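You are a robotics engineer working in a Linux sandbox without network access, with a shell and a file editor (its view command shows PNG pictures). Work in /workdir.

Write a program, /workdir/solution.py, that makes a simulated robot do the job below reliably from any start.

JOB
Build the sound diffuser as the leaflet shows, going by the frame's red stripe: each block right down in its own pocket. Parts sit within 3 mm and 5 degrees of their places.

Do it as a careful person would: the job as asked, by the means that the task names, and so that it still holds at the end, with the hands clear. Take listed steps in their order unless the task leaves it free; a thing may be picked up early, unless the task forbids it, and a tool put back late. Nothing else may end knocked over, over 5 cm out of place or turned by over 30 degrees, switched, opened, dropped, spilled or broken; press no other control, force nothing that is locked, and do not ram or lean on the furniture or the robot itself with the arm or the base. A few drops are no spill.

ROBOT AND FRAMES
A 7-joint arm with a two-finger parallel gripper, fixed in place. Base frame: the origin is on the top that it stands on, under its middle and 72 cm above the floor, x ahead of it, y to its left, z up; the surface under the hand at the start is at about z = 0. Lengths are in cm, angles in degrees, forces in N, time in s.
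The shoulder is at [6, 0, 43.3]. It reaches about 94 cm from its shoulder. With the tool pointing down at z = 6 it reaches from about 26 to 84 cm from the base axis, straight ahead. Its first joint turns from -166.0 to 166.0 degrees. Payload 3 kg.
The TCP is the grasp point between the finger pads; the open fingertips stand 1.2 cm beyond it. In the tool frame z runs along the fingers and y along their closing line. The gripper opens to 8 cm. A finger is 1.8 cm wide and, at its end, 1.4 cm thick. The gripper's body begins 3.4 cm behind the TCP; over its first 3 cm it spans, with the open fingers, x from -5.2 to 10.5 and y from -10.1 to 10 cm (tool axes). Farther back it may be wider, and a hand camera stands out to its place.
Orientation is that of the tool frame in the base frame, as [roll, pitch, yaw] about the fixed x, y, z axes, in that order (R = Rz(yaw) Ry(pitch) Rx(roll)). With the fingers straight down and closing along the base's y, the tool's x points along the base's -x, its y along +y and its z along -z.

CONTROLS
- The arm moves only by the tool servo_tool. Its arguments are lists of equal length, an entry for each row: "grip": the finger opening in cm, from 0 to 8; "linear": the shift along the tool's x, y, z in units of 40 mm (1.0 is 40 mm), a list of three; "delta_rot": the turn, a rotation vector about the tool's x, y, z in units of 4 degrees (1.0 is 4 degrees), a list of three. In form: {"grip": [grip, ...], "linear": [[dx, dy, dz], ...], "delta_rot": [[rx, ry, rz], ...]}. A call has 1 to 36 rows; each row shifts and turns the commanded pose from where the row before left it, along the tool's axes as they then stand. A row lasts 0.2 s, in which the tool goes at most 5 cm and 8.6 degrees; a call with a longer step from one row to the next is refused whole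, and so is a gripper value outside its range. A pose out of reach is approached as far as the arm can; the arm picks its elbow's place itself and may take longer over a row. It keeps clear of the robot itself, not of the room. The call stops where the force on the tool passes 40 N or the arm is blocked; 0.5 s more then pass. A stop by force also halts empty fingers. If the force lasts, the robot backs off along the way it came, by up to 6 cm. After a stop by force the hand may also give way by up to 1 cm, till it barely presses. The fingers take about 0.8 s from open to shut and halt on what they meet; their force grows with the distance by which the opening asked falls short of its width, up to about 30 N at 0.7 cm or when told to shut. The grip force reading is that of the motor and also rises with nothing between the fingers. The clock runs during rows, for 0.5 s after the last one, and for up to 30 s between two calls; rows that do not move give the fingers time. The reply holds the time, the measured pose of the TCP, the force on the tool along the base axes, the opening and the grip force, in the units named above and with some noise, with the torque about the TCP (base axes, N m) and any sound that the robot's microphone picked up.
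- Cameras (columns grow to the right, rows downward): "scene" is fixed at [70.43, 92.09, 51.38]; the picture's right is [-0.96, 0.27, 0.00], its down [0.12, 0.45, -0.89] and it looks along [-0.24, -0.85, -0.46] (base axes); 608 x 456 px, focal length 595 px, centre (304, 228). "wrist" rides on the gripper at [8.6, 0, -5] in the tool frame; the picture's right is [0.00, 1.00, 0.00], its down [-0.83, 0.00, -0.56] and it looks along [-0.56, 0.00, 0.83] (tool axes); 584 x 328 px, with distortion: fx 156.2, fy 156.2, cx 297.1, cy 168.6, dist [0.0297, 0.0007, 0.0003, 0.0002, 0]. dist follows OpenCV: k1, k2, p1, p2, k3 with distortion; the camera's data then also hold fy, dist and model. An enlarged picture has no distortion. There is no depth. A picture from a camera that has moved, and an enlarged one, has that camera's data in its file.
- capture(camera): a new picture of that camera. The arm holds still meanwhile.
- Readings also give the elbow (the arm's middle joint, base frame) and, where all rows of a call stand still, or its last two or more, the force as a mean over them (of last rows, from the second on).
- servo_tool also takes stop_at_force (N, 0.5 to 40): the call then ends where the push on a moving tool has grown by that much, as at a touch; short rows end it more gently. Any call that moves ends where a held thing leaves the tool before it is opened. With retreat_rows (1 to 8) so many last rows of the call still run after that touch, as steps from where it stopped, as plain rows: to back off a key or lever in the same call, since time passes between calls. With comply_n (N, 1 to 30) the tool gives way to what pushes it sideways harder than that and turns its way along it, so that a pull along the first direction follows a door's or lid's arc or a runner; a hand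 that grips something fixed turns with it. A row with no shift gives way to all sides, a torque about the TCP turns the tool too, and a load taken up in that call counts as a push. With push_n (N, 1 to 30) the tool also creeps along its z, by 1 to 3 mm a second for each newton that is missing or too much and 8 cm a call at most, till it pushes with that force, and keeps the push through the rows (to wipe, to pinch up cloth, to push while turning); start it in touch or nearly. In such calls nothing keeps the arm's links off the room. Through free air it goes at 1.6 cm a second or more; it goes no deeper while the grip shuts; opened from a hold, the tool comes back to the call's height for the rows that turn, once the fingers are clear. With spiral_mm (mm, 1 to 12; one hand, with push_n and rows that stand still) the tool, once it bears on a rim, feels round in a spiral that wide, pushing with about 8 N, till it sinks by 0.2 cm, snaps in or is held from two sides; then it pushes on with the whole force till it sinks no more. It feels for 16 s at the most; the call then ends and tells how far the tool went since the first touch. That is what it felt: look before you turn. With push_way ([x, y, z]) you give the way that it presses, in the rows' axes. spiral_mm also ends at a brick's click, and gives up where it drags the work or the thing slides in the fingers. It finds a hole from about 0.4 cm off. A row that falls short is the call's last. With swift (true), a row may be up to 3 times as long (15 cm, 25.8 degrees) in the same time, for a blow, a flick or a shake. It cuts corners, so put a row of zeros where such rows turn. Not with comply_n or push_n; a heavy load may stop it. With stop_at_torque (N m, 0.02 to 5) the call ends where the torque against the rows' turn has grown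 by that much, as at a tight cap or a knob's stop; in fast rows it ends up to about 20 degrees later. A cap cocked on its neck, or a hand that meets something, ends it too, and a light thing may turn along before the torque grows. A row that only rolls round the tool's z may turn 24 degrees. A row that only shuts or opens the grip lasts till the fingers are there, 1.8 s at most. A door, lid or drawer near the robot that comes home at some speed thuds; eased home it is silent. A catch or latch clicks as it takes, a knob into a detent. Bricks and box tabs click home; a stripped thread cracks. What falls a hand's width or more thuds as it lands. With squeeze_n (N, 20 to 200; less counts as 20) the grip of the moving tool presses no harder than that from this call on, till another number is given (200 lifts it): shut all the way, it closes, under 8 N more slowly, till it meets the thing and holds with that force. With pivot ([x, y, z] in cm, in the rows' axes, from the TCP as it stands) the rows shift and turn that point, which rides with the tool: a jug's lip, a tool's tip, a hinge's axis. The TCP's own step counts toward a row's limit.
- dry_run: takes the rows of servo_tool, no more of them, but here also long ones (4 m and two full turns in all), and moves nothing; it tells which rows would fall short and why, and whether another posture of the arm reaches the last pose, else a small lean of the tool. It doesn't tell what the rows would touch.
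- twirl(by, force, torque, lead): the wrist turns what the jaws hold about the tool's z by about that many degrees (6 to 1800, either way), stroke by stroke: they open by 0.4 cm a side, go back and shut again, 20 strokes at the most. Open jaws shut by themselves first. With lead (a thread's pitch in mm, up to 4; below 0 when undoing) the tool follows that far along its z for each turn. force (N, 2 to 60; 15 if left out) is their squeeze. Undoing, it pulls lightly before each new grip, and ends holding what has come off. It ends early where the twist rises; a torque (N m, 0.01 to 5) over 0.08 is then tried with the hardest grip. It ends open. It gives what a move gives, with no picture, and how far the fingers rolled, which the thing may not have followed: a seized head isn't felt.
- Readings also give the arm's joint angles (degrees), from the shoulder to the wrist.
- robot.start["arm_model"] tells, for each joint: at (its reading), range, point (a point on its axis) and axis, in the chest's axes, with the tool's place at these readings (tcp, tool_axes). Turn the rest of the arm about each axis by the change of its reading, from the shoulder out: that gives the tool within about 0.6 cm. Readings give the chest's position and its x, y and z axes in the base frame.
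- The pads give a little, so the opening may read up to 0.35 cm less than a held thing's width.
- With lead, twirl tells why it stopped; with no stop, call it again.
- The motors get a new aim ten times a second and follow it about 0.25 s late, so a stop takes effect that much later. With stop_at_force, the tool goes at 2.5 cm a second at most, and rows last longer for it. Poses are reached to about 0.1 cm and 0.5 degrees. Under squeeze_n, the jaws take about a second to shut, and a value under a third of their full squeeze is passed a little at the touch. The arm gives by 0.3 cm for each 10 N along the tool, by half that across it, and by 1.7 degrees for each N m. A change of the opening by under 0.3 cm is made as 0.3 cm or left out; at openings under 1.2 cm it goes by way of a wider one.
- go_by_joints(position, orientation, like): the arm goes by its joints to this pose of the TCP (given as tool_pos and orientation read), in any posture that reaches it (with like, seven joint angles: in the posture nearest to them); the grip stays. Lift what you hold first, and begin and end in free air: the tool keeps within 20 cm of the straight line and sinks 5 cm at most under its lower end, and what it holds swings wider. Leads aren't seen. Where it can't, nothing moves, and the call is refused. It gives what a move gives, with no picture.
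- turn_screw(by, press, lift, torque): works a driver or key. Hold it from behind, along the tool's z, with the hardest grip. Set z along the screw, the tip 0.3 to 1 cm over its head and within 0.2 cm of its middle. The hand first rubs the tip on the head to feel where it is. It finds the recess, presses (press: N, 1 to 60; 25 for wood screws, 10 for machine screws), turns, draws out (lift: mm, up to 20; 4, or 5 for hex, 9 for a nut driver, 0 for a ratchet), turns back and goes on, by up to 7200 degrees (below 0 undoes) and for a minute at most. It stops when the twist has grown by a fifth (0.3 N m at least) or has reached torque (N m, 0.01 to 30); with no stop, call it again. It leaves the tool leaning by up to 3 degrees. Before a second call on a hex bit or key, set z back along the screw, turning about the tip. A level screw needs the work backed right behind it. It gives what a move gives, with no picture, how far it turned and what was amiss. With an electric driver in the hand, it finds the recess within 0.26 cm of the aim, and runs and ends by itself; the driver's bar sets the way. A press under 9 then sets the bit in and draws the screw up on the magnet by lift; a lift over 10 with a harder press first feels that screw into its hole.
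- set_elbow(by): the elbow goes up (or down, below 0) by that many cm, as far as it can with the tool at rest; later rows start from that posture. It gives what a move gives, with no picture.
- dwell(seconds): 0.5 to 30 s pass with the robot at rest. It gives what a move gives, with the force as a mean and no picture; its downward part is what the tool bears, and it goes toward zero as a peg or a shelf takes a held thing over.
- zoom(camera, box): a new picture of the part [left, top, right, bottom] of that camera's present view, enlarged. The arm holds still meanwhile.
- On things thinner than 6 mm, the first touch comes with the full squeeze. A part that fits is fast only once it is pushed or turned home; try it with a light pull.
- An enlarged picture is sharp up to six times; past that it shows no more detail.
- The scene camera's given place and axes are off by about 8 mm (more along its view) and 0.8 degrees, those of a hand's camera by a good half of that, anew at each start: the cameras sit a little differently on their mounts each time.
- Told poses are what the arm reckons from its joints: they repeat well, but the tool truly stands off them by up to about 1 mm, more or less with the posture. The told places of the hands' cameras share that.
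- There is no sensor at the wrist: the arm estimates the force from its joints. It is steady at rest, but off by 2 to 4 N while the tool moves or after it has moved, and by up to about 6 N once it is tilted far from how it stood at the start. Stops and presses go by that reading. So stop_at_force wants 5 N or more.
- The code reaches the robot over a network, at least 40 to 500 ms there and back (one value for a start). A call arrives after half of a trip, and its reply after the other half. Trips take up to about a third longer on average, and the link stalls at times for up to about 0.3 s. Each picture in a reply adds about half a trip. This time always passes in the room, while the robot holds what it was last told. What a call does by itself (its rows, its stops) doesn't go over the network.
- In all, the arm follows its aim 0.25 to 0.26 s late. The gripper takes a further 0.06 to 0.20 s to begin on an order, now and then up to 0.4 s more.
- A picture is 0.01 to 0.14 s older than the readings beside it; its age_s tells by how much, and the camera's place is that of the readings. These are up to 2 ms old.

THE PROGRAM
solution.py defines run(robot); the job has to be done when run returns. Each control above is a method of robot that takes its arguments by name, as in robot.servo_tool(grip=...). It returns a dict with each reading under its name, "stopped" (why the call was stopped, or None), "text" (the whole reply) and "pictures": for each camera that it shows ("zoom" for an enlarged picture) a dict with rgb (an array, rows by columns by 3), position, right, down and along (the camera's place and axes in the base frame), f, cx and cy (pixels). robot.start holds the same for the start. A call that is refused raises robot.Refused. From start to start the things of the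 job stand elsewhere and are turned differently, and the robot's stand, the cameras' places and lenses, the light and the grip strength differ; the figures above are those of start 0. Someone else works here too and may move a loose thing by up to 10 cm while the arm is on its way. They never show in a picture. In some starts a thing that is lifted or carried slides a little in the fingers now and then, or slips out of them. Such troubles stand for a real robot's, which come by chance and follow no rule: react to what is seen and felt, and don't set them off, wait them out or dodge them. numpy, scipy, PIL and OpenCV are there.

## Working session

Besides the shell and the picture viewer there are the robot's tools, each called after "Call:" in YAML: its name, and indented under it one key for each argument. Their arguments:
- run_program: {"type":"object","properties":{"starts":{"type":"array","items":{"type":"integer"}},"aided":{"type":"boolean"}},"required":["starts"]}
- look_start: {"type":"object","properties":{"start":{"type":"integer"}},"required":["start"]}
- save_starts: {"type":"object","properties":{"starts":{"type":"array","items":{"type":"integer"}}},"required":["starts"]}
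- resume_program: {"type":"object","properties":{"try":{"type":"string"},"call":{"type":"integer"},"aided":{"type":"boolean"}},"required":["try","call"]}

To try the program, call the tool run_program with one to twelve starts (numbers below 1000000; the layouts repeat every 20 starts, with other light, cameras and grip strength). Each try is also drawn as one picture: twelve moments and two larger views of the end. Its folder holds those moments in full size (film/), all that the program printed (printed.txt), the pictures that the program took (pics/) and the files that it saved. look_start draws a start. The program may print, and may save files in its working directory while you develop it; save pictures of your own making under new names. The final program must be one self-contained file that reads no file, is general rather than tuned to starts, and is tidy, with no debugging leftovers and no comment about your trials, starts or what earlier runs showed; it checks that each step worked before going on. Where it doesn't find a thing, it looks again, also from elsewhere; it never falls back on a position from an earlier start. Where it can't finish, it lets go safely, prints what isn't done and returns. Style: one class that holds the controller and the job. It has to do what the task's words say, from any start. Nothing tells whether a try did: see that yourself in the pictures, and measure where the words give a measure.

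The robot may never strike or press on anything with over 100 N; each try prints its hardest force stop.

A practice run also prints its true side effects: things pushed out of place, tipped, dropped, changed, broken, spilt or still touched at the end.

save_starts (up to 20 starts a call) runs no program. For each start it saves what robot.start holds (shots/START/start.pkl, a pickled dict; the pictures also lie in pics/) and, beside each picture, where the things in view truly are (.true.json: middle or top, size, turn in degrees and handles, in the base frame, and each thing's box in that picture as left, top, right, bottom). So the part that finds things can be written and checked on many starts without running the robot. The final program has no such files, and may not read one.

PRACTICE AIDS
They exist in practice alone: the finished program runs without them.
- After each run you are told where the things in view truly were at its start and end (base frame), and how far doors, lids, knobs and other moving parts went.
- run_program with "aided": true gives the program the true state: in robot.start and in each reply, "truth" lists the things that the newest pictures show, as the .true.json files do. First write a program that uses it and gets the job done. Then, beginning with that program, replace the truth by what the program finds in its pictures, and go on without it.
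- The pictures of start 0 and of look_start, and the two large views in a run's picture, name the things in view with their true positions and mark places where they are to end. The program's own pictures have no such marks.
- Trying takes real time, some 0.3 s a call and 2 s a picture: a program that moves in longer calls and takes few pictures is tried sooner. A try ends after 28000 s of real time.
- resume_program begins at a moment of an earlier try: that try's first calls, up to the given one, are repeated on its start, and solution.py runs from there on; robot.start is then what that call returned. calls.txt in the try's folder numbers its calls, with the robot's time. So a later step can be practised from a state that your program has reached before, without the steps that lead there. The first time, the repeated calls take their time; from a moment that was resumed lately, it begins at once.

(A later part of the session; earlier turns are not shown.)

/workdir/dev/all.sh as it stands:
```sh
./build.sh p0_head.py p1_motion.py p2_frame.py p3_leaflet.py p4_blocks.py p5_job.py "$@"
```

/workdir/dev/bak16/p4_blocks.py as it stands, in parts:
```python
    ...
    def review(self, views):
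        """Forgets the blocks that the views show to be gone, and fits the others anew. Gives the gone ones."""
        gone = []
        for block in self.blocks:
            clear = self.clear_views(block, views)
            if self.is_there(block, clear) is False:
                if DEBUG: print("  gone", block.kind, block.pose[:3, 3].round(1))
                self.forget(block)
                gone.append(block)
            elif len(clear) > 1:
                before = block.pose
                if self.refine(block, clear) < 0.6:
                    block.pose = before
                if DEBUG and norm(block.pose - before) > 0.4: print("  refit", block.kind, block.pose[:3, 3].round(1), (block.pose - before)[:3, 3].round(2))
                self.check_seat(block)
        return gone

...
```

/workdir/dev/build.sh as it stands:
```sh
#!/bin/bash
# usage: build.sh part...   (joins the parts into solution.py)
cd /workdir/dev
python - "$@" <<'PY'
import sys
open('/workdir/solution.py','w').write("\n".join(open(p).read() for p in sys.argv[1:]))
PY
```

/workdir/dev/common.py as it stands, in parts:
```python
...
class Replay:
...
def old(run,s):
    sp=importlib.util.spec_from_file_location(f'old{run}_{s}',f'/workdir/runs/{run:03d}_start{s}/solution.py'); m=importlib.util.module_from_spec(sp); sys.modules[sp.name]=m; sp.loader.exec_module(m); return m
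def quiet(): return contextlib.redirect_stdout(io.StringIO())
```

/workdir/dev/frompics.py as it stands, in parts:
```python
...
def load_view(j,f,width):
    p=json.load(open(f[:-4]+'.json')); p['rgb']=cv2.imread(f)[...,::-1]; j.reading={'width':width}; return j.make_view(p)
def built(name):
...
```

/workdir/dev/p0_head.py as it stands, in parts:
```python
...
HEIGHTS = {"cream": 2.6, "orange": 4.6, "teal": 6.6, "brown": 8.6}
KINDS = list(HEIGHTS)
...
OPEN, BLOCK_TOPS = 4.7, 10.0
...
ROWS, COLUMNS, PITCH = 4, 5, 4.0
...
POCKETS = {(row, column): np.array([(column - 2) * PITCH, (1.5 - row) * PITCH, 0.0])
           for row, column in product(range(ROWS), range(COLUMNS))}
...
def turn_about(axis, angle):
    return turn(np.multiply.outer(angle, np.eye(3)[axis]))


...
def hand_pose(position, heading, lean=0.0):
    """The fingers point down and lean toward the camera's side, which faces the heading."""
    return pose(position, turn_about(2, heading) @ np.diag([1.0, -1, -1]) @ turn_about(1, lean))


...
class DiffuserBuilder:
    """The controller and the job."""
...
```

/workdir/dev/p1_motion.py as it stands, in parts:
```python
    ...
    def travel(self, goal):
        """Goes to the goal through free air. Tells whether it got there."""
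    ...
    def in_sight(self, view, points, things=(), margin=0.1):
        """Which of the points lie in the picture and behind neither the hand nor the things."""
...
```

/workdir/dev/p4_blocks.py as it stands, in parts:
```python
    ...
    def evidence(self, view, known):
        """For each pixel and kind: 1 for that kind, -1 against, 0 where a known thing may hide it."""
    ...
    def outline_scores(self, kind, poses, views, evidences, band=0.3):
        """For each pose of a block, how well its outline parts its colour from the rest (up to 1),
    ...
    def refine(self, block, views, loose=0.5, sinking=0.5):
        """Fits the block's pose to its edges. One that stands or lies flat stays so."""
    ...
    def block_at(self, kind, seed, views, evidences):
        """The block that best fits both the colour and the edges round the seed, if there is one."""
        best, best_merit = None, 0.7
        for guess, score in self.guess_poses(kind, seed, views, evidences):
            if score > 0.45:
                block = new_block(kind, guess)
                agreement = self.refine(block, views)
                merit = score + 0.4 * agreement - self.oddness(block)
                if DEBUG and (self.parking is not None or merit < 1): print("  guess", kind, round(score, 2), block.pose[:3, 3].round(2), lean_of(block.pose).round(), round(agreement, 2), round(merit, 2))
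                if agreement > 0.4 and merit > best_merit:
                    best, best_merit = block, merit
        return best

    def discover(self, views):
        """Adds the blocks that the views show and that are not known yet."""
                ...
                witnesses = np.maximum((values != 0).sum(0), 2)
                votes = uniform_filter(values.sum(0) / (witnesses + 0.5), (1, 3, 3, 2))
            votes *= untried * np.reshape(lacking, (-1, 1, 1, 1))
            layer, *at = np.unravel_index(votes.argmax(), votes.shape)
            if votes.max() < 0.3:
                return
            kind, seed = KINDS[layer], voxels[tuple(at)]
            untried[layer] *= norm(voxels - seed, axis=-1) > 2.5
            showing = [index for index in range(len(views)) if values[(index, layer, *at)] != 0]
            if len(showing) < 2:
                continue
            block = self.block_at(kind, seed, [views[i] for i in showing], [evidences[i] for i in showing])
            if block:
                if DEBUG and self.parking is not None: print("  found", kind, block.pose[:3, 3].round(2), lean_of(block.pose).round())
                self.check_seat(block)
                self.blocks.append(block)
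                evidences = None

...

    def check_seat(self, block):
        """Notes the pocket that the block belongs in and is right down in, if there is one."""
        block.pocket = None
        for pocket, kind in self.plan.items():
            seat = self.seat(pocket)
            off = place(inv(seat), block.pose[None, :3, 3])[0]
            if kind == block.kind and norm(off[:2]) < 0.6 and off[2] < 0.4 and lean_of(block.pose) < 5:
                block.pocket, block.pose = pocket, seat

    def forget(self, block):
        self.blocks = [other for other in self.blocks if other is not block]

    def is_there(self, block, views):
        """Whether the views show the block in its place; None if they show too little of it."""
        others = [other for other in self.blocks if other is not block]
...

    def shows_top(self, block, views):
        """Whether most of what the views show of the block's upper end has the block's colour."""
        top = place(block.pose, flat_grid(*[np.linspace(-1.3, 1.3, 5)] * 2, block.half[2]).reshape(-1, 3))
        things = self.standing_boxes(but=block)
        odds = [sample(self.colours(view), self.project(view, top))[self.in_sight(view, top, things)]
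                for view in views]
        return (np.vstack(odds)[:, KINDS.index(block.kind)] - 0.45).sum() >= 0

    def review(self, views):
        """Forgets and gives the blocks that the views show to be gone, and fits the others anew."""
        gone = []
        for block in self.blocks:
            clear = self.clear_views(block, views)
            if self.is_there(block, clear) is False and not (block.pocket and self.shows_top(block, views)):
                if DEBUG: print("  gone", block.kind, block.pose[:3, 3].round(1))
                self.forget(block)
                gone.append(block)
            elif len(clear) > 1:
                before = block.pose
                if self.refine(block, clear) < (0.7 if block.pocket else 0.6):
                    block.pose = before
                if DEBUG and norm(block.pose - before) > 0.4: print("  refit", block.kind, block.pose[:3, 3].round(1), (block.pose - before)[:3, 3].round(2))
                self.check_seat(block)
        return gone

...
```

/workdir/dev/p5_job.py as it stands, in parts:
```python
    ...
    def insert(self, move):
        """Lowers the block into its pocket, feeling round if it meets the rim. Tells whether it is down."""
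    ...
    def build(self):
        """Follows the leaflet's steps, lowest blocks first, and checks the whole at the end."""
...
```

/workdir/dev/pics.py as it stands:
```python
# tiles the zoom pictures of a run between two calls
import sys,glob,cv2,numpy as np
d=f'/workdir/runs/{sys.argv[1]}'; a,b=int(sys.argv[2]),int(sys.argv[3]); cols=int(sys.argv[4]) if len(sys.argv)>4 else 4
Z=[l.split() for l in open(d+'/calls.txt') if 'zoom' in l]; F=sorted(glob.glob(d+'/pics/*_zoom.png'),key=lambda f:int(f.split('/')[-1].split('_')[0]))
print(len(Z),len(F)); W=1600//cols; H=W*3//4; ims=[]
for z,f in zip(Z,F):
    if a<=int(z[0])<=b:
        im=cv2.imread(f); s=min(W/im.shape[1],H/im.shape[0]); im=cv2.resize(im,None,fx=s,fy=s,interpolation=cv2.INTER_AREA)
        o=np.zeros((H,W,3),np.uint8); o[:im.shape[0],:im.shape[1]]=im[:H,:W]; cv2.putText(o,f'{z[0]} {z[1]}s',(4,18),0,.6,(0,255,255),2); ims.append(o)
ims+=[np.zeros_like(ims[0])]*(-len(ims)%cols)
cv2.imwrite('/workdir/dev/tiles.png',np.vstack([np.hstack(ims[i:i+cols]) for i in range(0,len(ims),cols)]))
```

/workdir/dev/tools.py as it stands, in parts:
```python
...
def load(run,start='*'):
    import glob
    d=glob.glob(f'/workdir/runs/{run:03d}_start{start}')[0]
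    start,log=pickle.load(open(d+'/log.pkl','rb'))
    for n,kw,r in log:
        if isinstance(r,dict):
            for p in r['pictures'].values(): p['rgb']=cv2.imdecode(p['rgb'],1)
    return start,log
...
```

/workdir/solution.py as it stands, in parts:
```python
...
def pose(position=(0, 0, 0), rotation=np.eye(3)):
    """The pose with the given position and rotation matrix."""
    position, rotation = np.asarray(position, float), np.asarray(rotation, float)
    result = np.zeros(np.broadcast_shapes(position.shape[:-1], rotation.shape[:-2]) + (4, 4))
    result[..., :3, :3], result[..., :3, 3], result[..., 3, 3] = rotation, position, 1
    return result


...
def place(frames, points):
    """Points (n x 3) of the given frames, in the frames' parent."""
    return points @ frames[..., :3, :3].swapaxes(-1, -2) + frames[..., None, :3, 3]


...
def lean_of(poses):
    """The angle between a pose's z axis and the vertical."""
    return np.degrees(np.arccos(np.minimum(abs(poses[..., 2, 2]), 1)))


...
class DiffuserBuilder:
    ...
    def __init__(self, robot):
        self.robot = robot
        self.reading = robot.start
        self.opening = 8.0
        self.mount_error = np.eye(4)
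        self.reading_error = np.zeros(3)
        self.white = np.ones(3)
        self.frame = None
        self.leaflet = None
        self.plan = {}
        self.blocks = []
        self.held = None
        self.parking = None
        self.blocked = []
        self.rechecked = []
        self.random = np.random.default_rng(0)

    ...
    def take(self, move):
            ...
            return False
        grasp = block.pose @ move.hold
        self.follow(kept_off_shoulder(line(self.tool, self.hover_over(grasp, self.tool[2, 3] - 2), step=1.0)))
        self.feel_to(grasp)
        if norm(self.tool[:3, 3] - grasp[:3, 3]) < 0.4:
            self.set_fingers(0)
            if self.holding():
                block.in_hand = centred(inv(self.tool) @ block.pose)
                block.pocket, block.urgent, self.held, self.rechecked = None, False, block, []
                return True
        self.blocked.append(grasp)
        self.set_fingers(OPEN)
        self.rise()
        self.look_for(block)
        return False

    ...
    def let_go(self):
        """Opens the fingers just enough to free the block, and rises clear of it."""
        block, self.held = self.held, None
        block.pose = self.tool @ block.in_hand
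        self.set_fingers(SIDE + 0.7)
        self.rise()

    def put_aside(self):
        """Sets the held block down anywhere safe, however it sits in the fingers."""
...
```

```bash
cd /workdir/dev; python - <<'EOF'
s=open('p4_blocks.py').read()
a=s.index('    def shows_top'); b=s.index('    def review(')
s=s[:a]+s[b:]
s=s.replace(' is False and not (block.pocket and self.shows_top(block, views)):',' is False:').replace('(0.7 if block.pocket else 0.6)','0.6')
open('p4_blocks.py','w').write(s)
EOF
awk '$2>85 && $2<260' ../runs/021_start111/calls.txt | awk '{printf "%s:%s:%s ", $1,$2,substr($4,1,5)} END {print ""}' | fold -w 220; python pics.py 021_start111 44 115 5
```

```text
39:87.4:servo 40:87.5:zoom 41:90.4:servo 42:90.5:zoom 43:92.8:set_e 44:98.0:servo 45:98.1:zoom 46:99.4:servo 47:103.8:servo 48:105.4:servo 49:110.4:servo 50:110.5:zoom 51:110.9:zoom 52:112.5:servo 53:115.6:servo 54:116.6
:servo 55:118.3:servo 56:118.4:zoom 57:124.4:servo 58:124.5:zoom 59:125.9:servo 60:129.9:servo 61:131.5:servo 62:137.1:servo 63:137.2:zoom 64:139.8:servo 65:142.8:servo 66:143.9:servo 67:145.7:servo 68:145.8:zoom 69:151.
2:servo 70:151.4:zoom 71:152.6:servo 72:157.0:servo 73:158.2:servo 74:162.2:servo 75:163.4:servo 76:164.3:servo 77:167.7:servo 78:167.9:zoom 79:171.2:servo 80:171.3:zoom 81:175.6:servo 82:175.8:zoom 83:184.4:servo 84:184
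.5:zoom 85:185.8:servo 86:188.6:servo 87:189.8:servo 88:196.5:servo 89:196.6:zoom 90:200.1:servo 91:203.3:servo 92:204.8:servo 93:206.3:servo 94:206.4:zoom 95:212.5:servo 96:212.6:zoom 97:216.4:servo 98:216.6:zoom 99:218
.2:set_e 100:223.2:servo 101:228.6:go_by 102:233.8:servo 103:233.9:zoom 104:238.2:servo 105:238.4:zoom 106:246.4:servo 107:246.5:zoom 108:247.8:servo 109:252.2:servo 110:253.9:servo 111:259.4:servo 112:259.6:zoom 
209 209
```

View /workdir/dev/tiles.png

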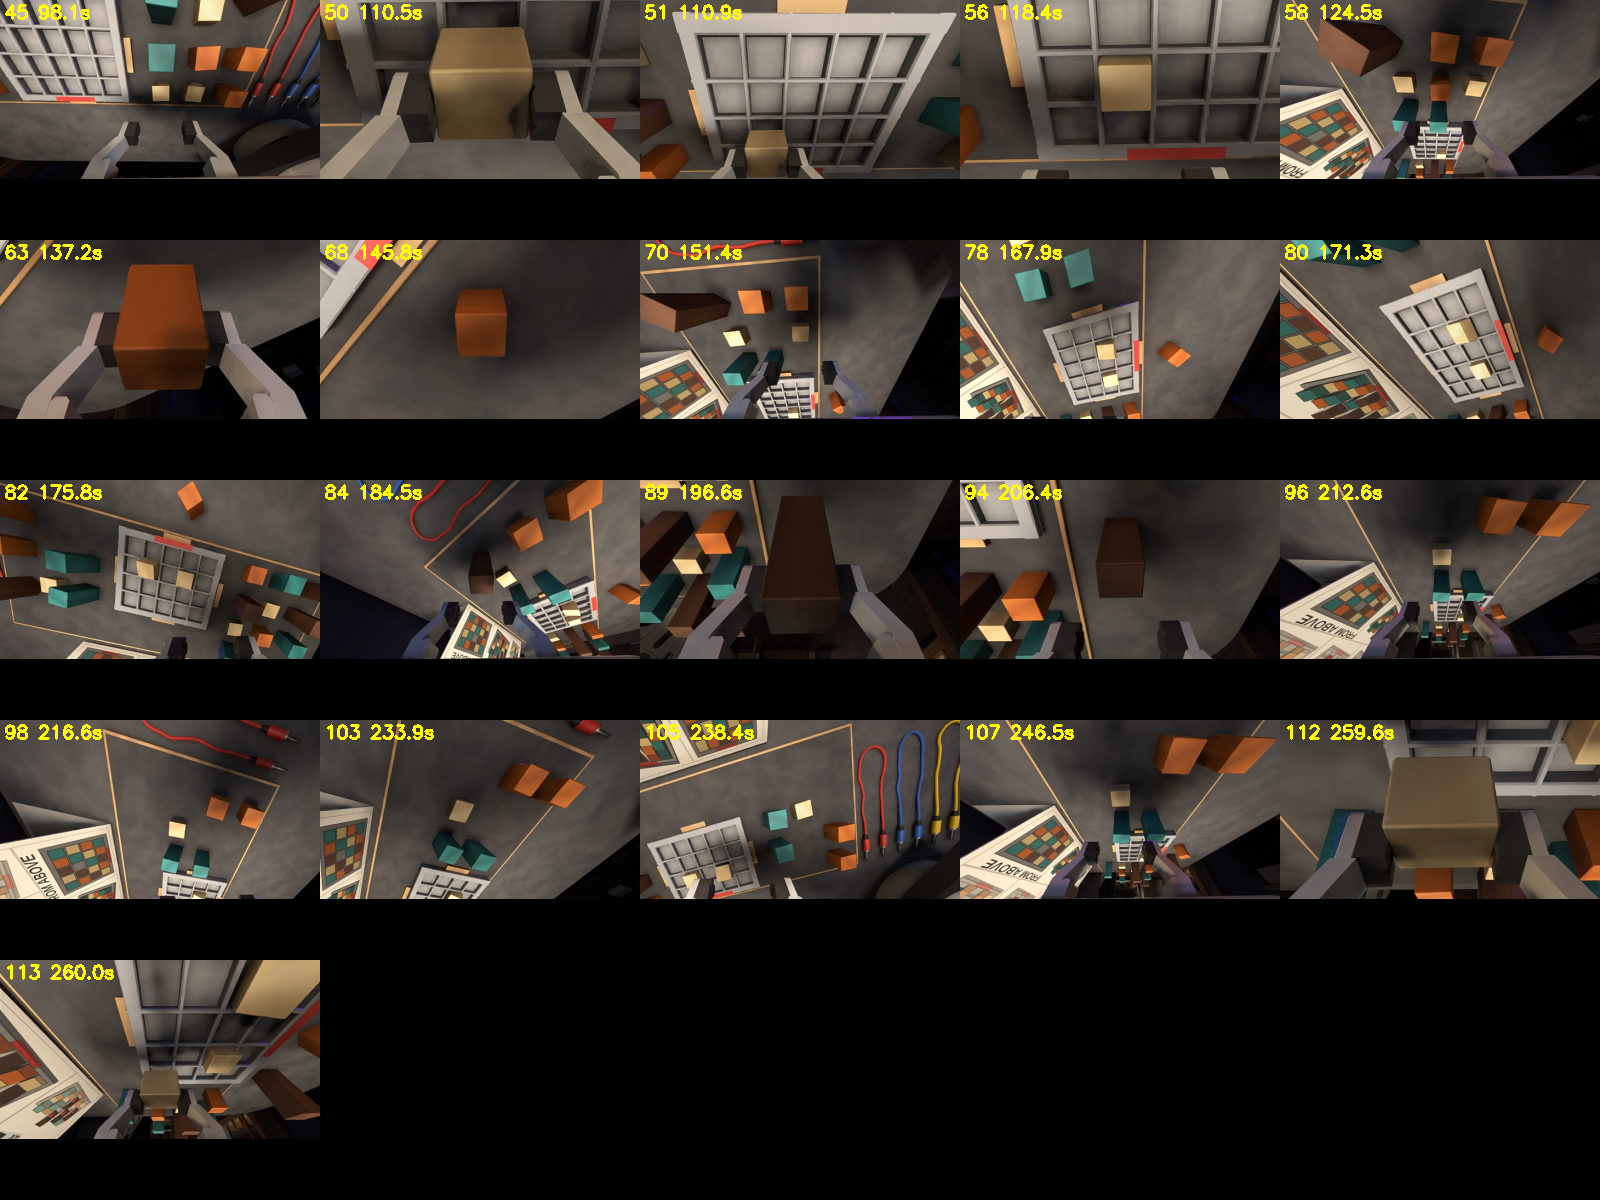

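```bash
cd /workdir/dev; ./all.sh; cat > q.py <<'EOF'
from frompics import *
import re
out=pickle.load(open('/tmp/stat_top.pkl','rb')); R=np.vstack([v for k,v in out.items() if k[1]==0])
for k in range(4):
    a=R[(R[:,0]==k)&(R[:,1]>1),4]; print(KINDS[k],len(a),'of',(R[:,0]==k).sum(),'final agreement',np.percentile(a,[0,2,5,10,50]).round(2))
L={k:[] for k in KINDS}
for f in glob.glob('/workdir/runs/01[4-7]_start*/debug.txt'):
    kind=None; ins=False
    for l in open(f):
        if ' move ' in l: kind=[k for k in KINDS if k in l][0]; ins=False
        if l.startswith('  insert'): ins=True
        if l.split()[:1]==['left'] and ins: L[kind].append([float(x) for x in re.findall(r'-?\d+\.?\d*(?:e-?\d+)?',l)][:4])
for k in KINDS:
    a=np.array(L[k]); print(k,len(a),'after release',np.percentile(a[:,3],[0,2,5,10,50]).round(2),'z',np.percentile(a[:,2],[0,2,50,98,100]).round(2))
j,P,ag=built('021_start111'); j.parking=np.zeros((0,3))
V=[load_view(j,f,4.1) for c,f in P if c in (78,80,82)]
j.blocks=[]; E=[j.evidence(v,j.blocks) for v in V]
for pk in ((2,3),(2,1)):
    seat=j.seat(pk); b=j.block_at('cream',seat[:3,3],V,E)
EOF
python q.py; grep -n "def guess_poses" -A24 p4_blocks.py; grep -n "def make_move" -A30 p5_job.py; cat t_drops.py
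```

```text
cream 45 of 150 final agreement [0.56 0.62 0.64 0.67 0.77]
orange 94 of 150 final agreement [0.56 0.67 0.71 0.75 0.86]
teal 150 of 150 final agreement [0.71 0.76 0.79 0.81 0.89]
brown 120 of 120 final agreement [0.7  0.73 0.76 0.79 0.87]
cream 103 after release [0.7  0.72 0.82 0.83 0.95] z [-0.44 -0.26 -0.06  0.09  0.16]
orange 105 after release [0.32 0.82 0.86 0.89 1.  ] z [-0.19 -0.14 -0.05  0.05  0.09]
teal 106 after release [0.78 0.8  0.86 0.91 0.98] z [-0.17 -0.11 -0.02  0.06  0.22]
brown 79 after release [0.76 0.78 0.8  0.83 0.93] z [-0.14 -0.09  0.    0.06  0.07]
  guess cream 0.81 [52.55 17.93  3.4 ] 0.0 0.43 0.99
  guess cream 0.96 [58.1  23.52  3.37] 0.0 0.86 1.3
112:    def guess_poses(self, kind, seed, views, evidences):
113-        """Seated, standing, lying and leaning poses that explain the colour round the seed, with scores."""
114-        guesses = []
115-        seats = self.frame @ pose([centre + (0, 0, HEIGHTS[kind] / 2) for centre in POCKETS.values()])
116-        seats = seats[norm(seats[:, :2, 3] - seed[:2], axis=1) < PITCH]
117-        if len(seats):
118-            scores = self.outline_scores(kind, seats, views, evidences, band=0.4)[0]
119-            guesses.append((seats[scores.argmax()], scores.max() + 0.15 * (scores.max() > 0.5)))
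120-        for count, tilt, steps, handicap in ((300, 0, (0.8, 0.8, 0.5, 0, 0, 18), 0.0),
121-                                             (600, 90, (0.5, 0.8, 0.8, 18, 0, 0), 0.03),
122-                                             (2000, None, (0.7, 0.7, 0.7, 15, 15, 15), 0.08)):
123-            if any(score > 0.78 for _, score in guesses):
124-                break
125-            if tilt is None:
126-                rotations = Rotation.random(count, random_state=self.random).as_matrix()
127-            else:
128-                rotations = turn_about(2, self.random.uniform(0, 180, count)) @ turn_about(1, tilt)
129-            positions = seed + 1.3 * self.random.normal(size=(count, 3))
130-            resting = self.frame[2, 3] - TRAY_DEPTH + abs(rotations[:, 2]) @ block_half(kind)
131-            positions[:, 2] = np.where(np.arange(count) % 3, resting, np.maximum(positions[:, 2], resting))
132-            found, score = self.search_pose(kind, pose(positions, rotations), views, evidences, steps)
133-            guesses.append((found, score - handicap))
134-        return guesses
135-
136-    def oddness(self, block):
369:    def make_move(self, move):
370-        """Takes a block to its pocket or to a parking place, and checks where it ended."""
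371-        block = move.block
372-        if move.hold is None:
373-            if DEBUG: print(self.reading["time_s"], "move by drag", block.kind, block.pose[:3, 3].round(1), move.target[:3, 3].round(1), move.cost.round(1))
374-            self.drag(move)
375-            return
376-        if DEBUG: print(self.reading["time_s"], "move", block.kind, block.pose[:3, 3].round(1), "to", move.pocket or move.target[:3, 3].round(1), "lean", np.degrees(np.arcsin([(move.start @ move.hold)[2, 0], (move.target @ move.hold)[2, 0]])).round(), "cost", move.cost.round(1))
377-        if not self.take(move):
378-            return
379-        done = self.insert(move) if move.pocket else self.park(move)
380-        if not done:
381-            self.put_aside()
382-        self.let_go()
383-        if done and abs(block.pose[2, 3] - move.target[2, 3]) < 0.45 and not 5 < lean_of(move.target) < 85:
384-            block.pose, block.parkings = move.target, 0 if move.pocket else block.parkings + 1
385-            view = self.look(place(block.pose, box_corners(block.half + 3)))
386-            agreement = self.refine(block, [view], *((0.06, 0.6) if move.pocket else (0.4, 0.15)))
387-            if DEBUG: print("  left", (block.pose[:3, 3] - move.target[:3, 3]).round(2), round(agreement, 2))
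388-            self.check_seat(block)
389-            if agreement > 0.35 and block.pocket == move.pocket and self.is_there(block, [view]) is not False:
390-                return
391-        self.look_for(block)
392-
393-    # ------------------------------------------------------------------ the job
394-
395-    def empty_pockets(self):
396-        filled = [block.pocket for block in self.blocks]
397-        return [pocket for pocket in self.plan if pocket not in filled]
398-
399-    def prepare(self):


_follow, _take = DiffuserBuilder.follow, DiffuserBuilder.take


def _take_armed(self, move):
    if not hasattr(self, "dice"):
        self.dice, self.drops = np.random.default_rng(int(self.robot.start["pictures"]["scene"]["rgb"].sum())), 0
    far = norm(move.block.pose[:2, 3]) > 80 or norm(move.block.pose[:2, 3]) < 36
    self.armed = self.dice.random() < (0.5 if far else 0.17) and self.drops < 7
    self.cut = self.dice.uniform(0.15, 0.45) if far else self.dice.uniform(0.2, 0.9)
    return _take(self, move)


def _follow_dropping(self, poses, **options):
    if self.held and self.opening == 0 and not options and len(poses) > 8 and self.armed:
        self.armed, self.drops = False, self.drops + 1
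        cut = max(3, int(len(poses) * self.cut))
        tip = pose(rotation=turn(np.append(self.dice.normal(size=2) * 7, 0)))
        poses = np.concatenate([poses[:cut], line(poses[cut - 1], poses[cut - 1] @ tip)])
        if _follow(self, poses):
            return self.reading["stopped"]
        print("  FORCED DROP at", self.tool[:3, 3].round(1), self.held.kind)
        self.set_fingers(6)
        _follow(self, line(self.tool, raised(self.tool, 4)))
        self.set_fingers(0)
        return "left the tool"
    return _follow(self, poses, **options)


DiffuserBuilder.follow, DiffuserBuilder.take = _follow_dropping, _take_armed
```

```bash
cd /workdir/dev; cat > stat_rev.py <<'EOF'
from frompics import *
res=[]
for a in sys.argv[1:]:
    run,s=map(int,a.split(':'))
    m=old(run,s); m.DEBUG=False; r=Replay(run,s); j=m.DiffuserBuilder(r); refine=j.refine
    def hook(b,views,*a,**k):
        seated=b.pocket; ag=refine(b,views,*a,**k)
        if seated and sys._getframe(1).f_code.co_name=='review': res.append((KINDS.index(b.kind),ag,len(views),r.i,*seated))
        return ag
    j.refine=hook; n=len(res)
    try:
        with quiet(): getattr(j,'prepare',int)(); j.build()
    except r.Stop: pass
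    A=np.array(res[n:]); print(a,r.i,len(A),np.percentile(A[:,1],[0,2,10,50]).round(2),A[A[:,1]<.56].round(2).tolist(),flush=True)
EOF
(timeout 570 python stat_rev.py 15:20 15:21 14:17 16:55 > /tmp/a.txt 2>&1 &) ; timeout 570 python stat_rev.py 15:22 15:29 17:47 14:16 > /tmp/b.txt 2>&1; sleep 5; cat /tmp/a.txt /tmp/b.txt | cut -c1-400
```

```text
15:20 595 46 [0.67 0.71 0.75 0.86] []
15:21 753 61 [0.72 0.74 0.81 0.86] []
14:17 554 52 [0.42 0.53 0.63 0.77] [[0.0, 0.42, 3.0, 547.0, 0.0, 1.0], [1.0, 0.53, 2.0, 547.0, 1.0, 0.0]]
16:55 392 17 [0.72 0.72 0.78 0.87] []
15:22 694 46 [0.63 0.69 0.76 0.86] []
15:29 681 53 [0.44 0.5  0.69 0.84] [[0.0, 0.5, 2.0, 201.0, 2.0, 3.0], [0.0, 0.44, 3.0, 201.0, 2.0, 1.0]]
17:47 471 20 [0.74 0.74 0.78 0.82] []
14:16 474 70 [0.43 0.53 0.72 0.85] [[0.0, 0.5, 3.0, 390.0, 3.0, 0.0], [1.0, 0.43, 3.0, 459.0, 0.0, 3.0]]
```

```bash
cd /workdir/dev; python - <<'EOF'
s=open('p4_blocks.py').read()
s=s.replace('''        guesses = []
        seats =''','''        seats =''')
s=s.replace('''            guesses.append((seats[scores.argmax()], scores.max() + 0.15 * (scores.max() > 0.5)))''','''            yield seats[scores.argmax()], scores.max() + 0.15 * (scores.max() > 0.5)''')
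s=s.replace('''            if any(score > 0.78 for _, score in guesses):
                break
''','')
s=s.replace('''            guesses.append((found, score - handicap))
        return guesses
''','''            yield found, score - handicap
''')
s=s.replace('''                    best, best_merit = block, merit
''','''                    best, best_merit = block, merit
                if score > 0.78 and agreement > 0.55:
                    break
''')
a=s.index('    def check_seat'); b=s.index('    def forget')
s=s[:a]+'''    def check_seat(self, block):
        """Notes the pocket that the block is right down in, if there is one.

        A block that fell into a pocket may sit cocked, so only pockets filled by hand count.
        """
        block.pocket = None
        for pocket in self.filled_by_hand:
            seat = self.seat(pocket)
            off = place(inv(seat), block.pose[None, :3, 3])[0]
            down = norm(off[:2]) < 0.6 and off[2] < 0.4 and lean_of(block.pose) < 5
            if down and self.plan[pocket] == block.kind:
                block.pocket, block.pose = pocket, seat

'''+s[b:]
open('p4_blocks.py','w').write(s)
import glob
for f in glob.glob('p[0-5]_*.py'):
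    s=open(f).read(); t=s
    t=t.replace('''        self.blocks = []
        self.held = None''','''        self.blocks = []
        self.filled_by_hand = set()
        self.held = None''')
    t=t.replace('''                block.pocket, block.urgent, self.held, self.rechecked = None, False, block, []
''','''                block.pocket, block.urgent, self.held, self.rechecked = None, False, block, []
                self.filled_by_hand &= {other.pocket for other in self.blocks}
''')
    t=t.replace('''        if not done:
            self.put_aside()
        self.let_go()
''','''        if not done:
            self.put_aside()
        elif move.pocket:
            self.filled_by_hand.add(move.pocket)
        self.let_go()
''')
    t=t.replace('''            if agreement > 0.35 and block.pocket == move.pocket and self.is_there(block, [view]) is not False:
                return''','''            fits = agreement > (0.6 if move.pocket else 0.35) and block.pocket == move.pocket
            if fits and self.is_there(block, [view]) is not False:
                return''')
    if t!=s: open(f,'w').write(t); print('changed',f)
EOF
./all.sh; grep -n "filled_by_hand" ../solution.py; sed -n '/def block_at/,/return best/p' p4_blocks.py
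cat > q.py <<'EOF'
from frompics import *
j,P,ag=built('021_start111'); j.parking=np.zeros((0,3))
V=[load_view(j,f,4.1) for c,f in P if c in (78,80,82)]
j.blocks=[]; E=[j.evidence(v,j.blocks) for v in V]
for pk in ((2,3),(2,3),(2,3),(2,1)):
    seat=j.seat(pk); b=j.block_at('cream',seat[:3,3],V,E); print('=>',b.pose[:3,3].round(2),lean_of(b.pose).round())
EOF
python q.py
```

```text
changed p0_head.py
changed p5_job.py
331:        self.filled_by_hand = set()
1050:        for pocket in self.filled_by_hand:
1353:                self.filled_by_hand &= {other.pocket for other in self.blocks}
1501:            self.filled_by_hand.add(move.pocket)
    def block_at(self, kind, seed, views, evidences):
        """The block that best fits both the colour and the edges round the seed, if there is one."""
        best, best_merit = None, 0.7
        for guess, score in self.guess_poses(kind, seed, views, evidences):
            if score > 0.45:
                block = new_block(kind, guess)
                agreement = self.refine(block, views)
                merit = score + 0.4 * agreement - self.oddness(block)
                if DEBUG and (self.parking is not None or merit < 1): print("  guess", kind, round(score, 2), block.pose[:3, 3].round(2), lean_of(block.pose).round(), round(agreement, 2), round(merit, 2))
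                if agreement > 0.4 and merit > best_merit:
                    best, best_merit = block, merit
                if score > 0.78 and agreement > 0.55:
                    break
        return best
  guess cream 0.81 [52.55 17.93  3.4 ] 0.0 0.43 0.99
  guess cream 0.71 [52.4  18.    3.79] 0.0 0.47 0.9
  guess cream 0.62 [52.34 18.12  3.79] 90.0 0.22 0.71
  guess cream 0.7 [52.27 18.05  3.86] 21.0 0.81 1.02
=> [52.27 18.05  3.86] 21.0
  guess cream 0.81 [52.55 17.93  3.4 ] 0.0 0.43 0.99
  guess cream 0.71 [52.36 17.99  3.9 ] 0.0 0.47 0.9
  guess cream 0.62 [52.31 18.04  3.79] 90.0 0.21 0.71
  guess cream 0.71 [52.27 18.05  3.86] 21.0 0.83 1.04
=> [52.27 18.05  3.86] 21.0
  guess cream 0.81 [52.55 17.93  3.4 ] 0.0 0.43 0.99
  guess cream 0.71 [52.4  18.01  3.79] 0.0 0.46 0.9
  guess cream 0.62 [52.33 18.15  3.81] 90.0 0.22 0.71
  guess cream 0.68 [52.28 18.06  3.86] 21.0 0.8 1.0
=> [52.28 18.06  3.86] 21.0
  guess cream 0.96 [58.1  23.52  3.37] 0.0 0.86 1.3
=> [58.1  23.52  3.37] 0.0
```

```bash
cd /workdir/dev; cat > cmp_find.py <<'EOF'
# replays logged runs with their own program and lets the present finder judge every seed too
from frompics import *
import solution as new
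new.DEBUG=False
for a in sys.argv[1:]:
    run,s=map(int,a.split(':'))
    m=old(run,s); m.DEBUG=False; r=Replay(run,s); j=m.DiffuserBuilder(r); block_at=j.block_at; n=[0,0]
    def hook(kind,seed,views,evs):
        st=j.random.bit_generator.state
        k=new.DiffuserBuilder(r); k.__dict__.update(j.__dict__); del k.__dict__['block_at']; k.random=np.random.default_rng(); k.random.bit_generator.state=st
        b2=k.block_at(kind,seed,views,evs); b=block_at(kind,seed,views,evs); n[0]+=1
        if (b is None)!=(b2 is None) or b and norm(b.pose-b2.pose)>.3:
            n[1]+=1; print('  ',r.i,kind,'old',b and (b.pose[:3,3].round(1),lean_of(b.pose).round()),'new',b2 and (b2.pose[:3,3].round(1),lean_of(b2.pose).round()))
        return b
    j.block_at=hook
    try:
        with contextlib.nullcontext(): getattr(j,'prepare',int)(); j.build()
    except r.Stop: pass
    print(a,r.i,n,flush=True)
EOF
(timeout 570 python cmp_find.py 15:20 15:21 14:17 16:55 17:43 17:44 > /tmp/a.txt 2>&1 &) ; timeout 560 python cmp_find.py 15:22 15:29 17:47 14:16 17:48 17:58 > /tmp/b.txt 2>&1; sleep 15; cat /tmp/a.txt /tmp/b.txt | sed 's/np.float64//g;s/array//g' | cut -c1-200
```

```text
frame [54.09 16.04  1.96] 1.0
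calibrated [53.383 15.688  2.119] -135.13 0.94 6 [-0.18 -0.29 -0.47] [ 0.34  0.35 -0.1 ]
white [191.38086 181.25781 185.13086]
  FORCED DROP at [40.7  3.  18.1] teal
  FORCED DROP at [39.1  9.4 16. ] orange
   89 orange old (([36.4, -1.1,  3.6]), (0.0)) new (([36.3, -1.7,  2.9]), (90.0))
  FORCED DROP at [40.7 -6.7 11.4] cream
  FORCED DROP at [38.5 24.9 18.6] brown
  FORCED DROP at [71.  23.5 14.8] cream
  FORCED DROP at [64.4 35.9 20.6] brown
  FORCED DROP at [35.6 31.8 17.4] orange
15:20 595 [32, 1]
frame [53.67 15.34  1.57] 0.99
calibrated [53.403 15.864  2.114] -135.15 0.93 6 [-0.03 -0.03 -0.73] [ 0.15  0.52 -0.02]
white [188.03516 181.27295 172.38916]
  FORCED DROP at [36.  -1.8 16.5] orange
  FORCED DROP at [73.4 39.3 20.2] brown
  FORCED DROP at [75.7 28.4 12.3] orange
  FORCED DROP at [25.4 -1.6 14.7] orange
  FORCED DROP at [79.3 21.9 17.4] orange
  FORCED DROP at [78.5 23.2 17. ] orange
  FORCED DROP at [59.9 33.  17.2] orange
   534 orange old (([63.6, 26.9,  3.2]), (90.0)) new (([63.6, 26.9,  3.4]), (77.0))
15:21 753 [41, 1]
frame [57.11 19.31  2.68] 1.0
calibrated [56.82  19.268  2.136] -134.83 0.96 6 [ 0.13 -0.59  0.36] [-0.08 -0.36 -0.35]
white [221.84473 221.06934 218.56445]
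  FORCED DROP at [58.2 23.4  9.3] cream
  FORCED DROP at [52.9 36.8 17.5] teal
  FORCED DROP at [84.  36.8  9.6] teal
14:17 554 [31, 0]
frame [53.59 15.9   2.77] 0.99
calibrated [53.455 16.094  2.101] -135.04 0.93 6 [-0.02 -0.31  0.64] [0.3  0.29 0.2 ]
white [199.64551 202.11719 199.81543]
16:55 392 [21, 0]
17:43 422 [21, 0]
17:44 393 [20, 0]
frame [56.54 19.19  1.97] 0.96
calibrated [56.811 19.531  2.132] -134.89 0.94 6 [0.59 0.24 0.03] [ 0.08 -0.25  0.22]
white [222.91602 209.80078 199.9873 ]
  FORCED DROP at [34.5  6.8 13.4] cream
  FORCED DROP at [75.3 26.5 17.5] teal
  FORCED DROP at [69.7 41.7 12.2] teal
  FORCED DROP at [79.8 41.7 17.1] brown
  FORCED DROP at [79.  30.6 10.5] orange
  FORCED DROP at [55.3 26.5 16.1] orange
  FORCED DROP at [52.8 10.  18.6] teal
15:22 694 [33, 0]
frame [53.19 16.44  2.32] 0.81
calibrated [53.352 15.845  2.073] -135.11 0.87 6 [-0.06  0.04  0.27] [ 0.07 -0.77  0.16]
white [218.58789 218.9414  223.05078]
  FORCED DROP at [51.2 30.5 18.5] teal
  FORCED DROP at [54.4 26.7 18.5] teal
  FORCED DROP at [53.4 42.3 19.5] brown
  FORCED DROP at [44.3 33.6 18.3] teal
   519 teal old (([52.4, 34. ,  2.7]), (90.0)) new (([52.6, 33.9,  2.3]), (77.0))
  FORCED DROP at [53.8 32.4 19.1] teal
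  FORCED DROP at [52.8 39.2 16.1] brown
  FORCED DROP at [48.2 34.3 19.6] brown
15:29 681 [39, 1]
17:47 471 [38, 0]
frame [57.42 19.5   2.33] 1.0
calibrated [57.026 19.486  2.1  ] -134.95 0.93 6 [ 0.24 -0.25  0.06] [ 0.31 -0.27 -0.14]
white [246.29004 238.60059 239.94922]
  FORCED DROP at [55.8 38.4 17.7] teal
  FORCED DROP at [74.6 37.  15.1] cream
  FORCED DROP at [55.8 38.4 11. ] teal
   266 teal old (([59.2, 40.2,  2.4]), (90.0)) new (([59.2, 40.2,  2.4]), (77.0))
  FORCED DROP at [61.2 26.4 20.1] brown
  FORCED DROP at [46.4 32.8  9.2] brown
14:16 474 [30, 1]
17:48 410 [21, 0]
```

```bash
cd /workdir/dev; python - <<'EOF'
s=open('p4_blocks.py').read()
a=s.index('        seats = self.frame @ pose([centre'); b=s.index('        for count, tilt, steps, handicap')
s=s[:a]+'''        seats = self.frame @ pose([centre + (0, 0, HEIGHTS[kind] / 2) for centre in POCKETS.values()])
        near = norm(seats[:, :2, 3] - seed[:2], axis=1) < PITCH
        if near.any():
            scores = self.outline_scores(kind, seats[near], views, evidences, band=0.4)[0]
            filled = np.array([pocket in self.filled_by_hand for pocket in POCKETS])
            scores += 0.15 * (filled[near] & (scores > 0.5))
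            yield seats[near][scores.argmax()], scores.max()
'''+s[b:]
open('p4_blocks.py','w').write(s)
EOF
cat > t_restart.py <<'EOF'


_init = DiffuserBuilder.__init__


def _again(self, robot):
    pictures = {c: robot.capture(camera=c)["pictures"][c] for c in ("scene", "wrist")}
    robot.start = dict(robot.start, pictures=pictures)
    _init(self, robot)


DiffuserBuilder.__init__ = _again
MOST_MOVES = 4
EOF
./all.sh t_restart.py rec.py; python -c "
import sys; sys.path.insert(0,'/workdir'); import solution"
```

```text
(no output)
```

Call:
resume_program:
  try: "021_start111"
  call: 79

```text
start 111: the program ran to its end; ended at 387 s after 97 calls; force stops 0; side effects: none; picture: runs/024_start111/film.png
truly, at the start (base frame, cm): teal diffuser block middle [79.3, 22.5, 4.5], turned -140.0 degrees; cream diffuser block middle [44.3, -3.0, 2.5], turned -133.0 degrees; brown diffuser block middle [69.7, 32.1, 5.5], turned -137.0 degrees; orange diffuser block middle [79.3, 32.1, 3.5], turned -130.0 degrees; teal diffuser block middle [69.7, 41.7, 4.5], turned -134.0 degrees; orange diffuser block middle [34.6, -3.0, 3.5], turned -138.0 degrees; brown diffuser block middle [41.1, -9.0, 5.5], turned 98.0 degrees; teal diffuser block middle [44.3, 6.6, 4.5], turned -135.0 degrees; cream diffuser block middle [34.6, 6.6, 2.5], turned -139.0 degrees; brown diffuser block middle [74.5, 46.5, 5.5], turned -132.0 degrees; cream diffuser block middle [74.5, 36.9, 2.5], turned -136.0 degrees; teal diffuser block middle [49.1, 1.8, 4.5], turned -140.0 degrees; cream diffuser block middle [39.5, 11.5, 2.5], turned -133.0 degrees; orange diffuser block middle [29.8, 1.8, 3.5], turned -137.0 degrees; cream diffuser block middle [74.5,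 27.3, 2.5], turned -130.0 degrees; orange diffuser block middle [64.9, 36.9, 3.5], turned -134.0 degrees
truly, at the end (base frame, cm): teal diffuser block middle [79.3, 22.5, 4.5], turned -140.0 degrees; cream diffuser block middle [58.2, 29.3, 3.4], turned -135.0 degrees; brown diffuser block middle [69.7, 32.1, 5.5], turned -137.0 degrees; orange diffuser block middle [79.3, 32.1, 3.5], turned -130.0 degrees; teal diffuser block middle [69.7, 41.7, 4.5], turned -134.0 degrees; orange diffuser block middle [34.6, -3.0, 3.5], turned -138.0 degrees; brown diffuser block middle [39.0, 25.7, 4.3], turned 135.0 degrees; teal diffuser block middle [44.3, 6.6, 4.5], turned -135.0 degrees; cream diffuser block middle [63.9, 17.9, 3.4], turned -135.0 degrees; brown diffuser block middle [74.5, 46.5, 5.5], turned -132.0 degrees; cream diffuser block middle [74.5, 36.9, 2.5], turned -136.0 degrees; teal diffuser block middle [49.1, 1.8, 4.5], turned -140.0 degrees; cream diffuser block middle [58.3, 23.6, 3.4], turned -135.0 degrees; orange diffuser block middle [29.8, 1.8, 3.5], turned -137.0 degrees; cream diffuser block middle [74.5, 27.3, 2.5], turned -130.0 degrees; orange diffuser block middle [64.9, 36.9, 3.5], turned -134.0 degrees
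4 moves, 0 slips, 2 inserts; Not finished: too many moves went wrong. Not in place: teal in row 1, column 1; brown in row 1, column 3; orange in row 1, column 4; teal in row 1, column 5; orange in row 2, column 1; brown in row 2, column 2; teal in row 2, column 4; cream in row 2, column 5; brown in row 3, column 1; cream in row
```

```bash
cd /workdir; cut -c1-170 runs/024_start111/debug.txt; cd dev; cat > t_stuck.py <<'EOF'


def _prepare(self):
    self.frame = pose((56.9, 19.5, 2.1), turn_about(2, -135))
    self.leaflet = (self.frame @ pose((0, 33, 10)), np.array([22, 12, 16.0]))
    self.opening = OPEN
    print(self.reading["joint angles"])
    print(self.travel(hand_pose((45, 35, 22), 200)), self.reading["joint angles"], self.reading["time_s"])
    raise RuntimeError("end of test")


DiffuserBuilder.prepare = _prepare
EOF
./all.sh t_stuck.py rec.py
```

```text
frame [57.04 18.9   2.42] 0.85
    elbow [-23.6, -0.3, 33.6, 141.5, -42.2, 30.4, 90.0] 187.3
    elbow [-3.4, 25.8, 27.8, 106.6, -47.6, 49.7, 97.2] 192.1
    elbow [8.0, 39.3, 4.5, 96.2, 18.2, 58.6, 45.0] 201.1
calibrated [56.708 19.265  2.078] -134.89 0.83 6 [ 0.14 -0.02  0.2 ] [0.18 0.36 0.73]
white [210.04883 198.86914 187.53369]
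  guess cream 0.66 [52.3  17.92  3.74] 0.0 0.46 0.84
  guess cream 0.63 [52.4  17.73  4.16] 0.0 0.43 0.8
  guess cream 0.65 [52.23 17.32  4.51] 90.0 0.46 0.83
  guess cream 0.66 [52.23 18.15  3.89] 26.0 0.77 0.96
    elbow [-8.6, -19.1, 31.6, 171.1, 22.2, 27.1, -28.3] 229.3
  guess cream 0.47 [ 68.63 -18.01   5.96] 85.0 0.6 0.71
    elbow [14.4, 61.9, 25.2, 53.4, -23.6, 68.8, -144.2] 251.0
    elbow [-2.1, 8.8, 37.8, 142.6, -10.3, 30.9, -135.9] 256.4
    elbow [28.0, 14.6, 28.8, 134.0, -12.8, 33.8, -143.5] 261.2
  parking 90 57 65
275.6 move cream [52.2 18.1  3.9] to (0, 1) lean [-26.   0.] cost 1.4
  refined [ 0.06 -0.02 -0.05] 0.88 []
  down False [ 0.05  0.08 -0.04] [ 0.3  0.3 -0. ]
  in hand [0.01 0.01 0.12] [-0.5 -2.3 -0.2] [0.91 0.91]
  frame [56.71 19.3 ] -135.0 0.81
  insert [ 0.09 -0.01  0.08] [1.2, 2.7, 2.9] [-0.13, -0.08, 0.16] True
  left [ 0.04  0.   -0.08] 0.92
301.1 move brown [40.9 -9.1  5.5] to [39.  25.6  4.3] lean [10. 10.] cost 5.5
  refined [-0.01 -0.01 -0.01] 1.0 []
  down False [ 0.07  0.09 -0.01] [ 0.3 -0.1  0.1]
  in hand [-0.08  0.   -0.05] [-0.3 -0.5 -0. ] [0.87 0.87]
  park True [-0.02 -0.05 -0.  ] [2.3, 1.8, 1.3]
  left [-0.09 -0.06 -0.02] 0.98
330.8 move cream [44.1 -3.1  2.5] to (3, 0) lean [-10. -10.] cost 2.9
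  refined [ 0.02 -0.03 -0.01] 0.45 [('cream', array([44.1, -3.1,  2.5]))]
    elbow [-13.9, -17.4, 12.7, 171.8, 9.5, 25.2, -70.4] 343.7
  guess cream 0.85 [44.08 -3.04  2.45] 0.0 0.67 1.12
  found cream [44.08 -3.04  2.45] 0.0
351.4 move cream [44.1 -3.   2.5] to (3, 0) lean [-10. -10.] cost 2.9
  refined [ 0.09 -0.04 -0.01] 0.43 []
  down False [-0.05 -0.14 -0.03] [ 0.1 -0.  -0.1]
  in hand [-0.01  0.03  0.04] [-0.  -0.3  0.1] [0.78 0.78]
  frame [56.7  19.22] -135.07 0.74
  insert [0.01 0.05 0.03] [0.4, 0.1, 2.6] [0.15, 0.04, 0.16] True
  left [-0.    0.01 -0.05] 0.82
Not finished: too many moves went wrong. Not in place: teal in row 1, column 1; brown in row 1, column 3; orange in row 1, column 4; teal in row 1, column 5; orange in ro
```

Call:
resume_program:
  try: "021_start105"
  call: 324

```text
start 105: the program ran to its end; ended at 747 s after 4 calls; force stops 0; side effects: none; picture: runs/025_start105/film.png
truly, at the start (base frame, cm): teal diffuser block middle [79.3, 22.5, 4.5], turned -140.0 degrees; cream diffuser block middle [44.3, -3.0, 2.5], turned -133.0 degrees; brown diffuser block middle [69.7, 32.1, 5.5], turned -137.0 degrees; orange diffuser block middle [80.3, 31.9, 3.5], turned 4.0 degrees; teal diffuser block middle [69.7, 41.7, 4.5], turned -134.0 degrees; orange diffuser block middle [34.6, -3.0, 3.5], turned -138.0 degrees; brown diffuser block middle [39.5, -7.8, 5.5], turned -131.0 degrees; teal diffuser block middle [44.3, 6.6, 4.5], turned -135.0 degrees; cream diffuser block middle [34.6, 6.6, 2.5], turned -139.0 degrees; brown diffuser block middle [74.5, 46.5, 5.5], turned -132.0 degrees; cream diffuser block middle [74.5, 36.9, 2.5], turned -136.0 degrees; teal diffuser block middle [49.1, 1.8, 4.5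], turned -140.0 degrees; cream diffuser block middle [39.5, 11.5, 2.5], turned -133.0 degrees; orange diffuser block middle [29.8, 1.8, 3.5], turned -137.0 degrees; cream diffuser block middle [74.5, 27.3, 2.5], turned -130.0 degrees; orange diffuser block middle [64.9, 36.9, 3.5], turned -134.0 degrees
truly, at the end (base frame, cm): teal diffuser block middle [55.5, 20.8, 5.4], turned -135.0 degrees; cream diffuser block middle [52.6, 12.3, 3.4], turned -135.0 degrees; brown diffuser block middle [39.2, 25.7, 4.3], turned -135.0 degrees; orange diffuser block middle [55.4, 26.4, 4.4], turned -45.0 degrees; teal diffuser block middle [55.5, 15.2, 5.4], turned 136.0 degrees; orange diffuser block middle [63.9, 23.7, 4.4], turned -135.0 degrees; brown diffuser block middle [54.7, 49.8, 4.3], turned -90.0 degrees; teal diffuser block middle [55.5, 9.4, 5.4], turned -135.0 degrees; cream diffuser block middle [52.6, 18.0, 3.4], turned -135.0 degrees; brown diffuser block middle [74.5, 46.5, 5.5], turned -132.0 degrees; cream diffuser block middle [58.2, 29.2, 3.4], turned -135.0 degrees; teal diffuser block middle [66.7, 20.9, 5.4], turned -135.0 degrees; cream diffuser block middle [58.2, 23.7, 3.4], turned -134.0 degrees; orange diffuser block middle [49.8, 15.1, 4.4], turned -135.0 degrees; cream diffuser block middle [64.0, 18.0, 3.4], turned -135.0 degrees; orange diffuser block middle [49.8, 20.8, 4.4], turned -134.0 degrees
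0 moves, 0 slips, 0 inserts; Not finished: end of test. Not in place: all blocks.
```

```bash
cd /workdir; cut -c1-200 runs/025_start105/debug.txt; cat runs/025_start105/calls.txt | tail -12
```

```text
[163.7, 28.5, -100.5, 152.1, 75.0, 6.9, -36.2]
    elbow [163.7, 28.5, -100.5, 152.1, 75.0, 6.9, -36.2] 735.8
    straighten False True [163.7, 28.5, -100.5, 152.1, 75.0, 6.9, -36.2] 735.8
    by joints from [37.74, 35.71, 35.27] [163.7, 28.5, -100.5, 152.1, 75.0, 6.9, -36.2]
    reposture [20.8, -22.2, 0.1, 141.6, 0.0, 60.5, -0.3] 741.9
True [28.9, 16.7, 12.5, 132.5, -7.2, 31.4, 27.1] 747.3
Not finished: end of test. Not in place: all blocks.
317 724.5 s set_elbow
318 727.5 s servo_tool
319 728.6 s servo_tool
320 730.2 s servo_tool
321 731.2 s set_elbow
322 732.2 s servo_tool
323 733.4 s servo_tool
324 734.7 s servo_tool
325 735.8 s set_elbow
326 736.7 s servo_tool
327 741.9 s go_by_joints
328 747.3 s servo_tool
```

```bash
cd /workdir/dev; python - <<'EOF'
s=open('p4_blocks.py').read()
old='''            showing = [index for index in range(len(views)) if values[(index, layer, *at)] != 0]
'''
assert old in s
s=s.replace(old,'''            showing = [index for index, view in enumerate(views) if values[(index, layer, *at)] != 0
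                       and self.in_sight(view, seed[None], [self.leaflet])[0]]
''')
open('p4_blocks.py','w').write(s)
EOF
./all.sh t_stress.py rec.py
```

```text
(no output)
```

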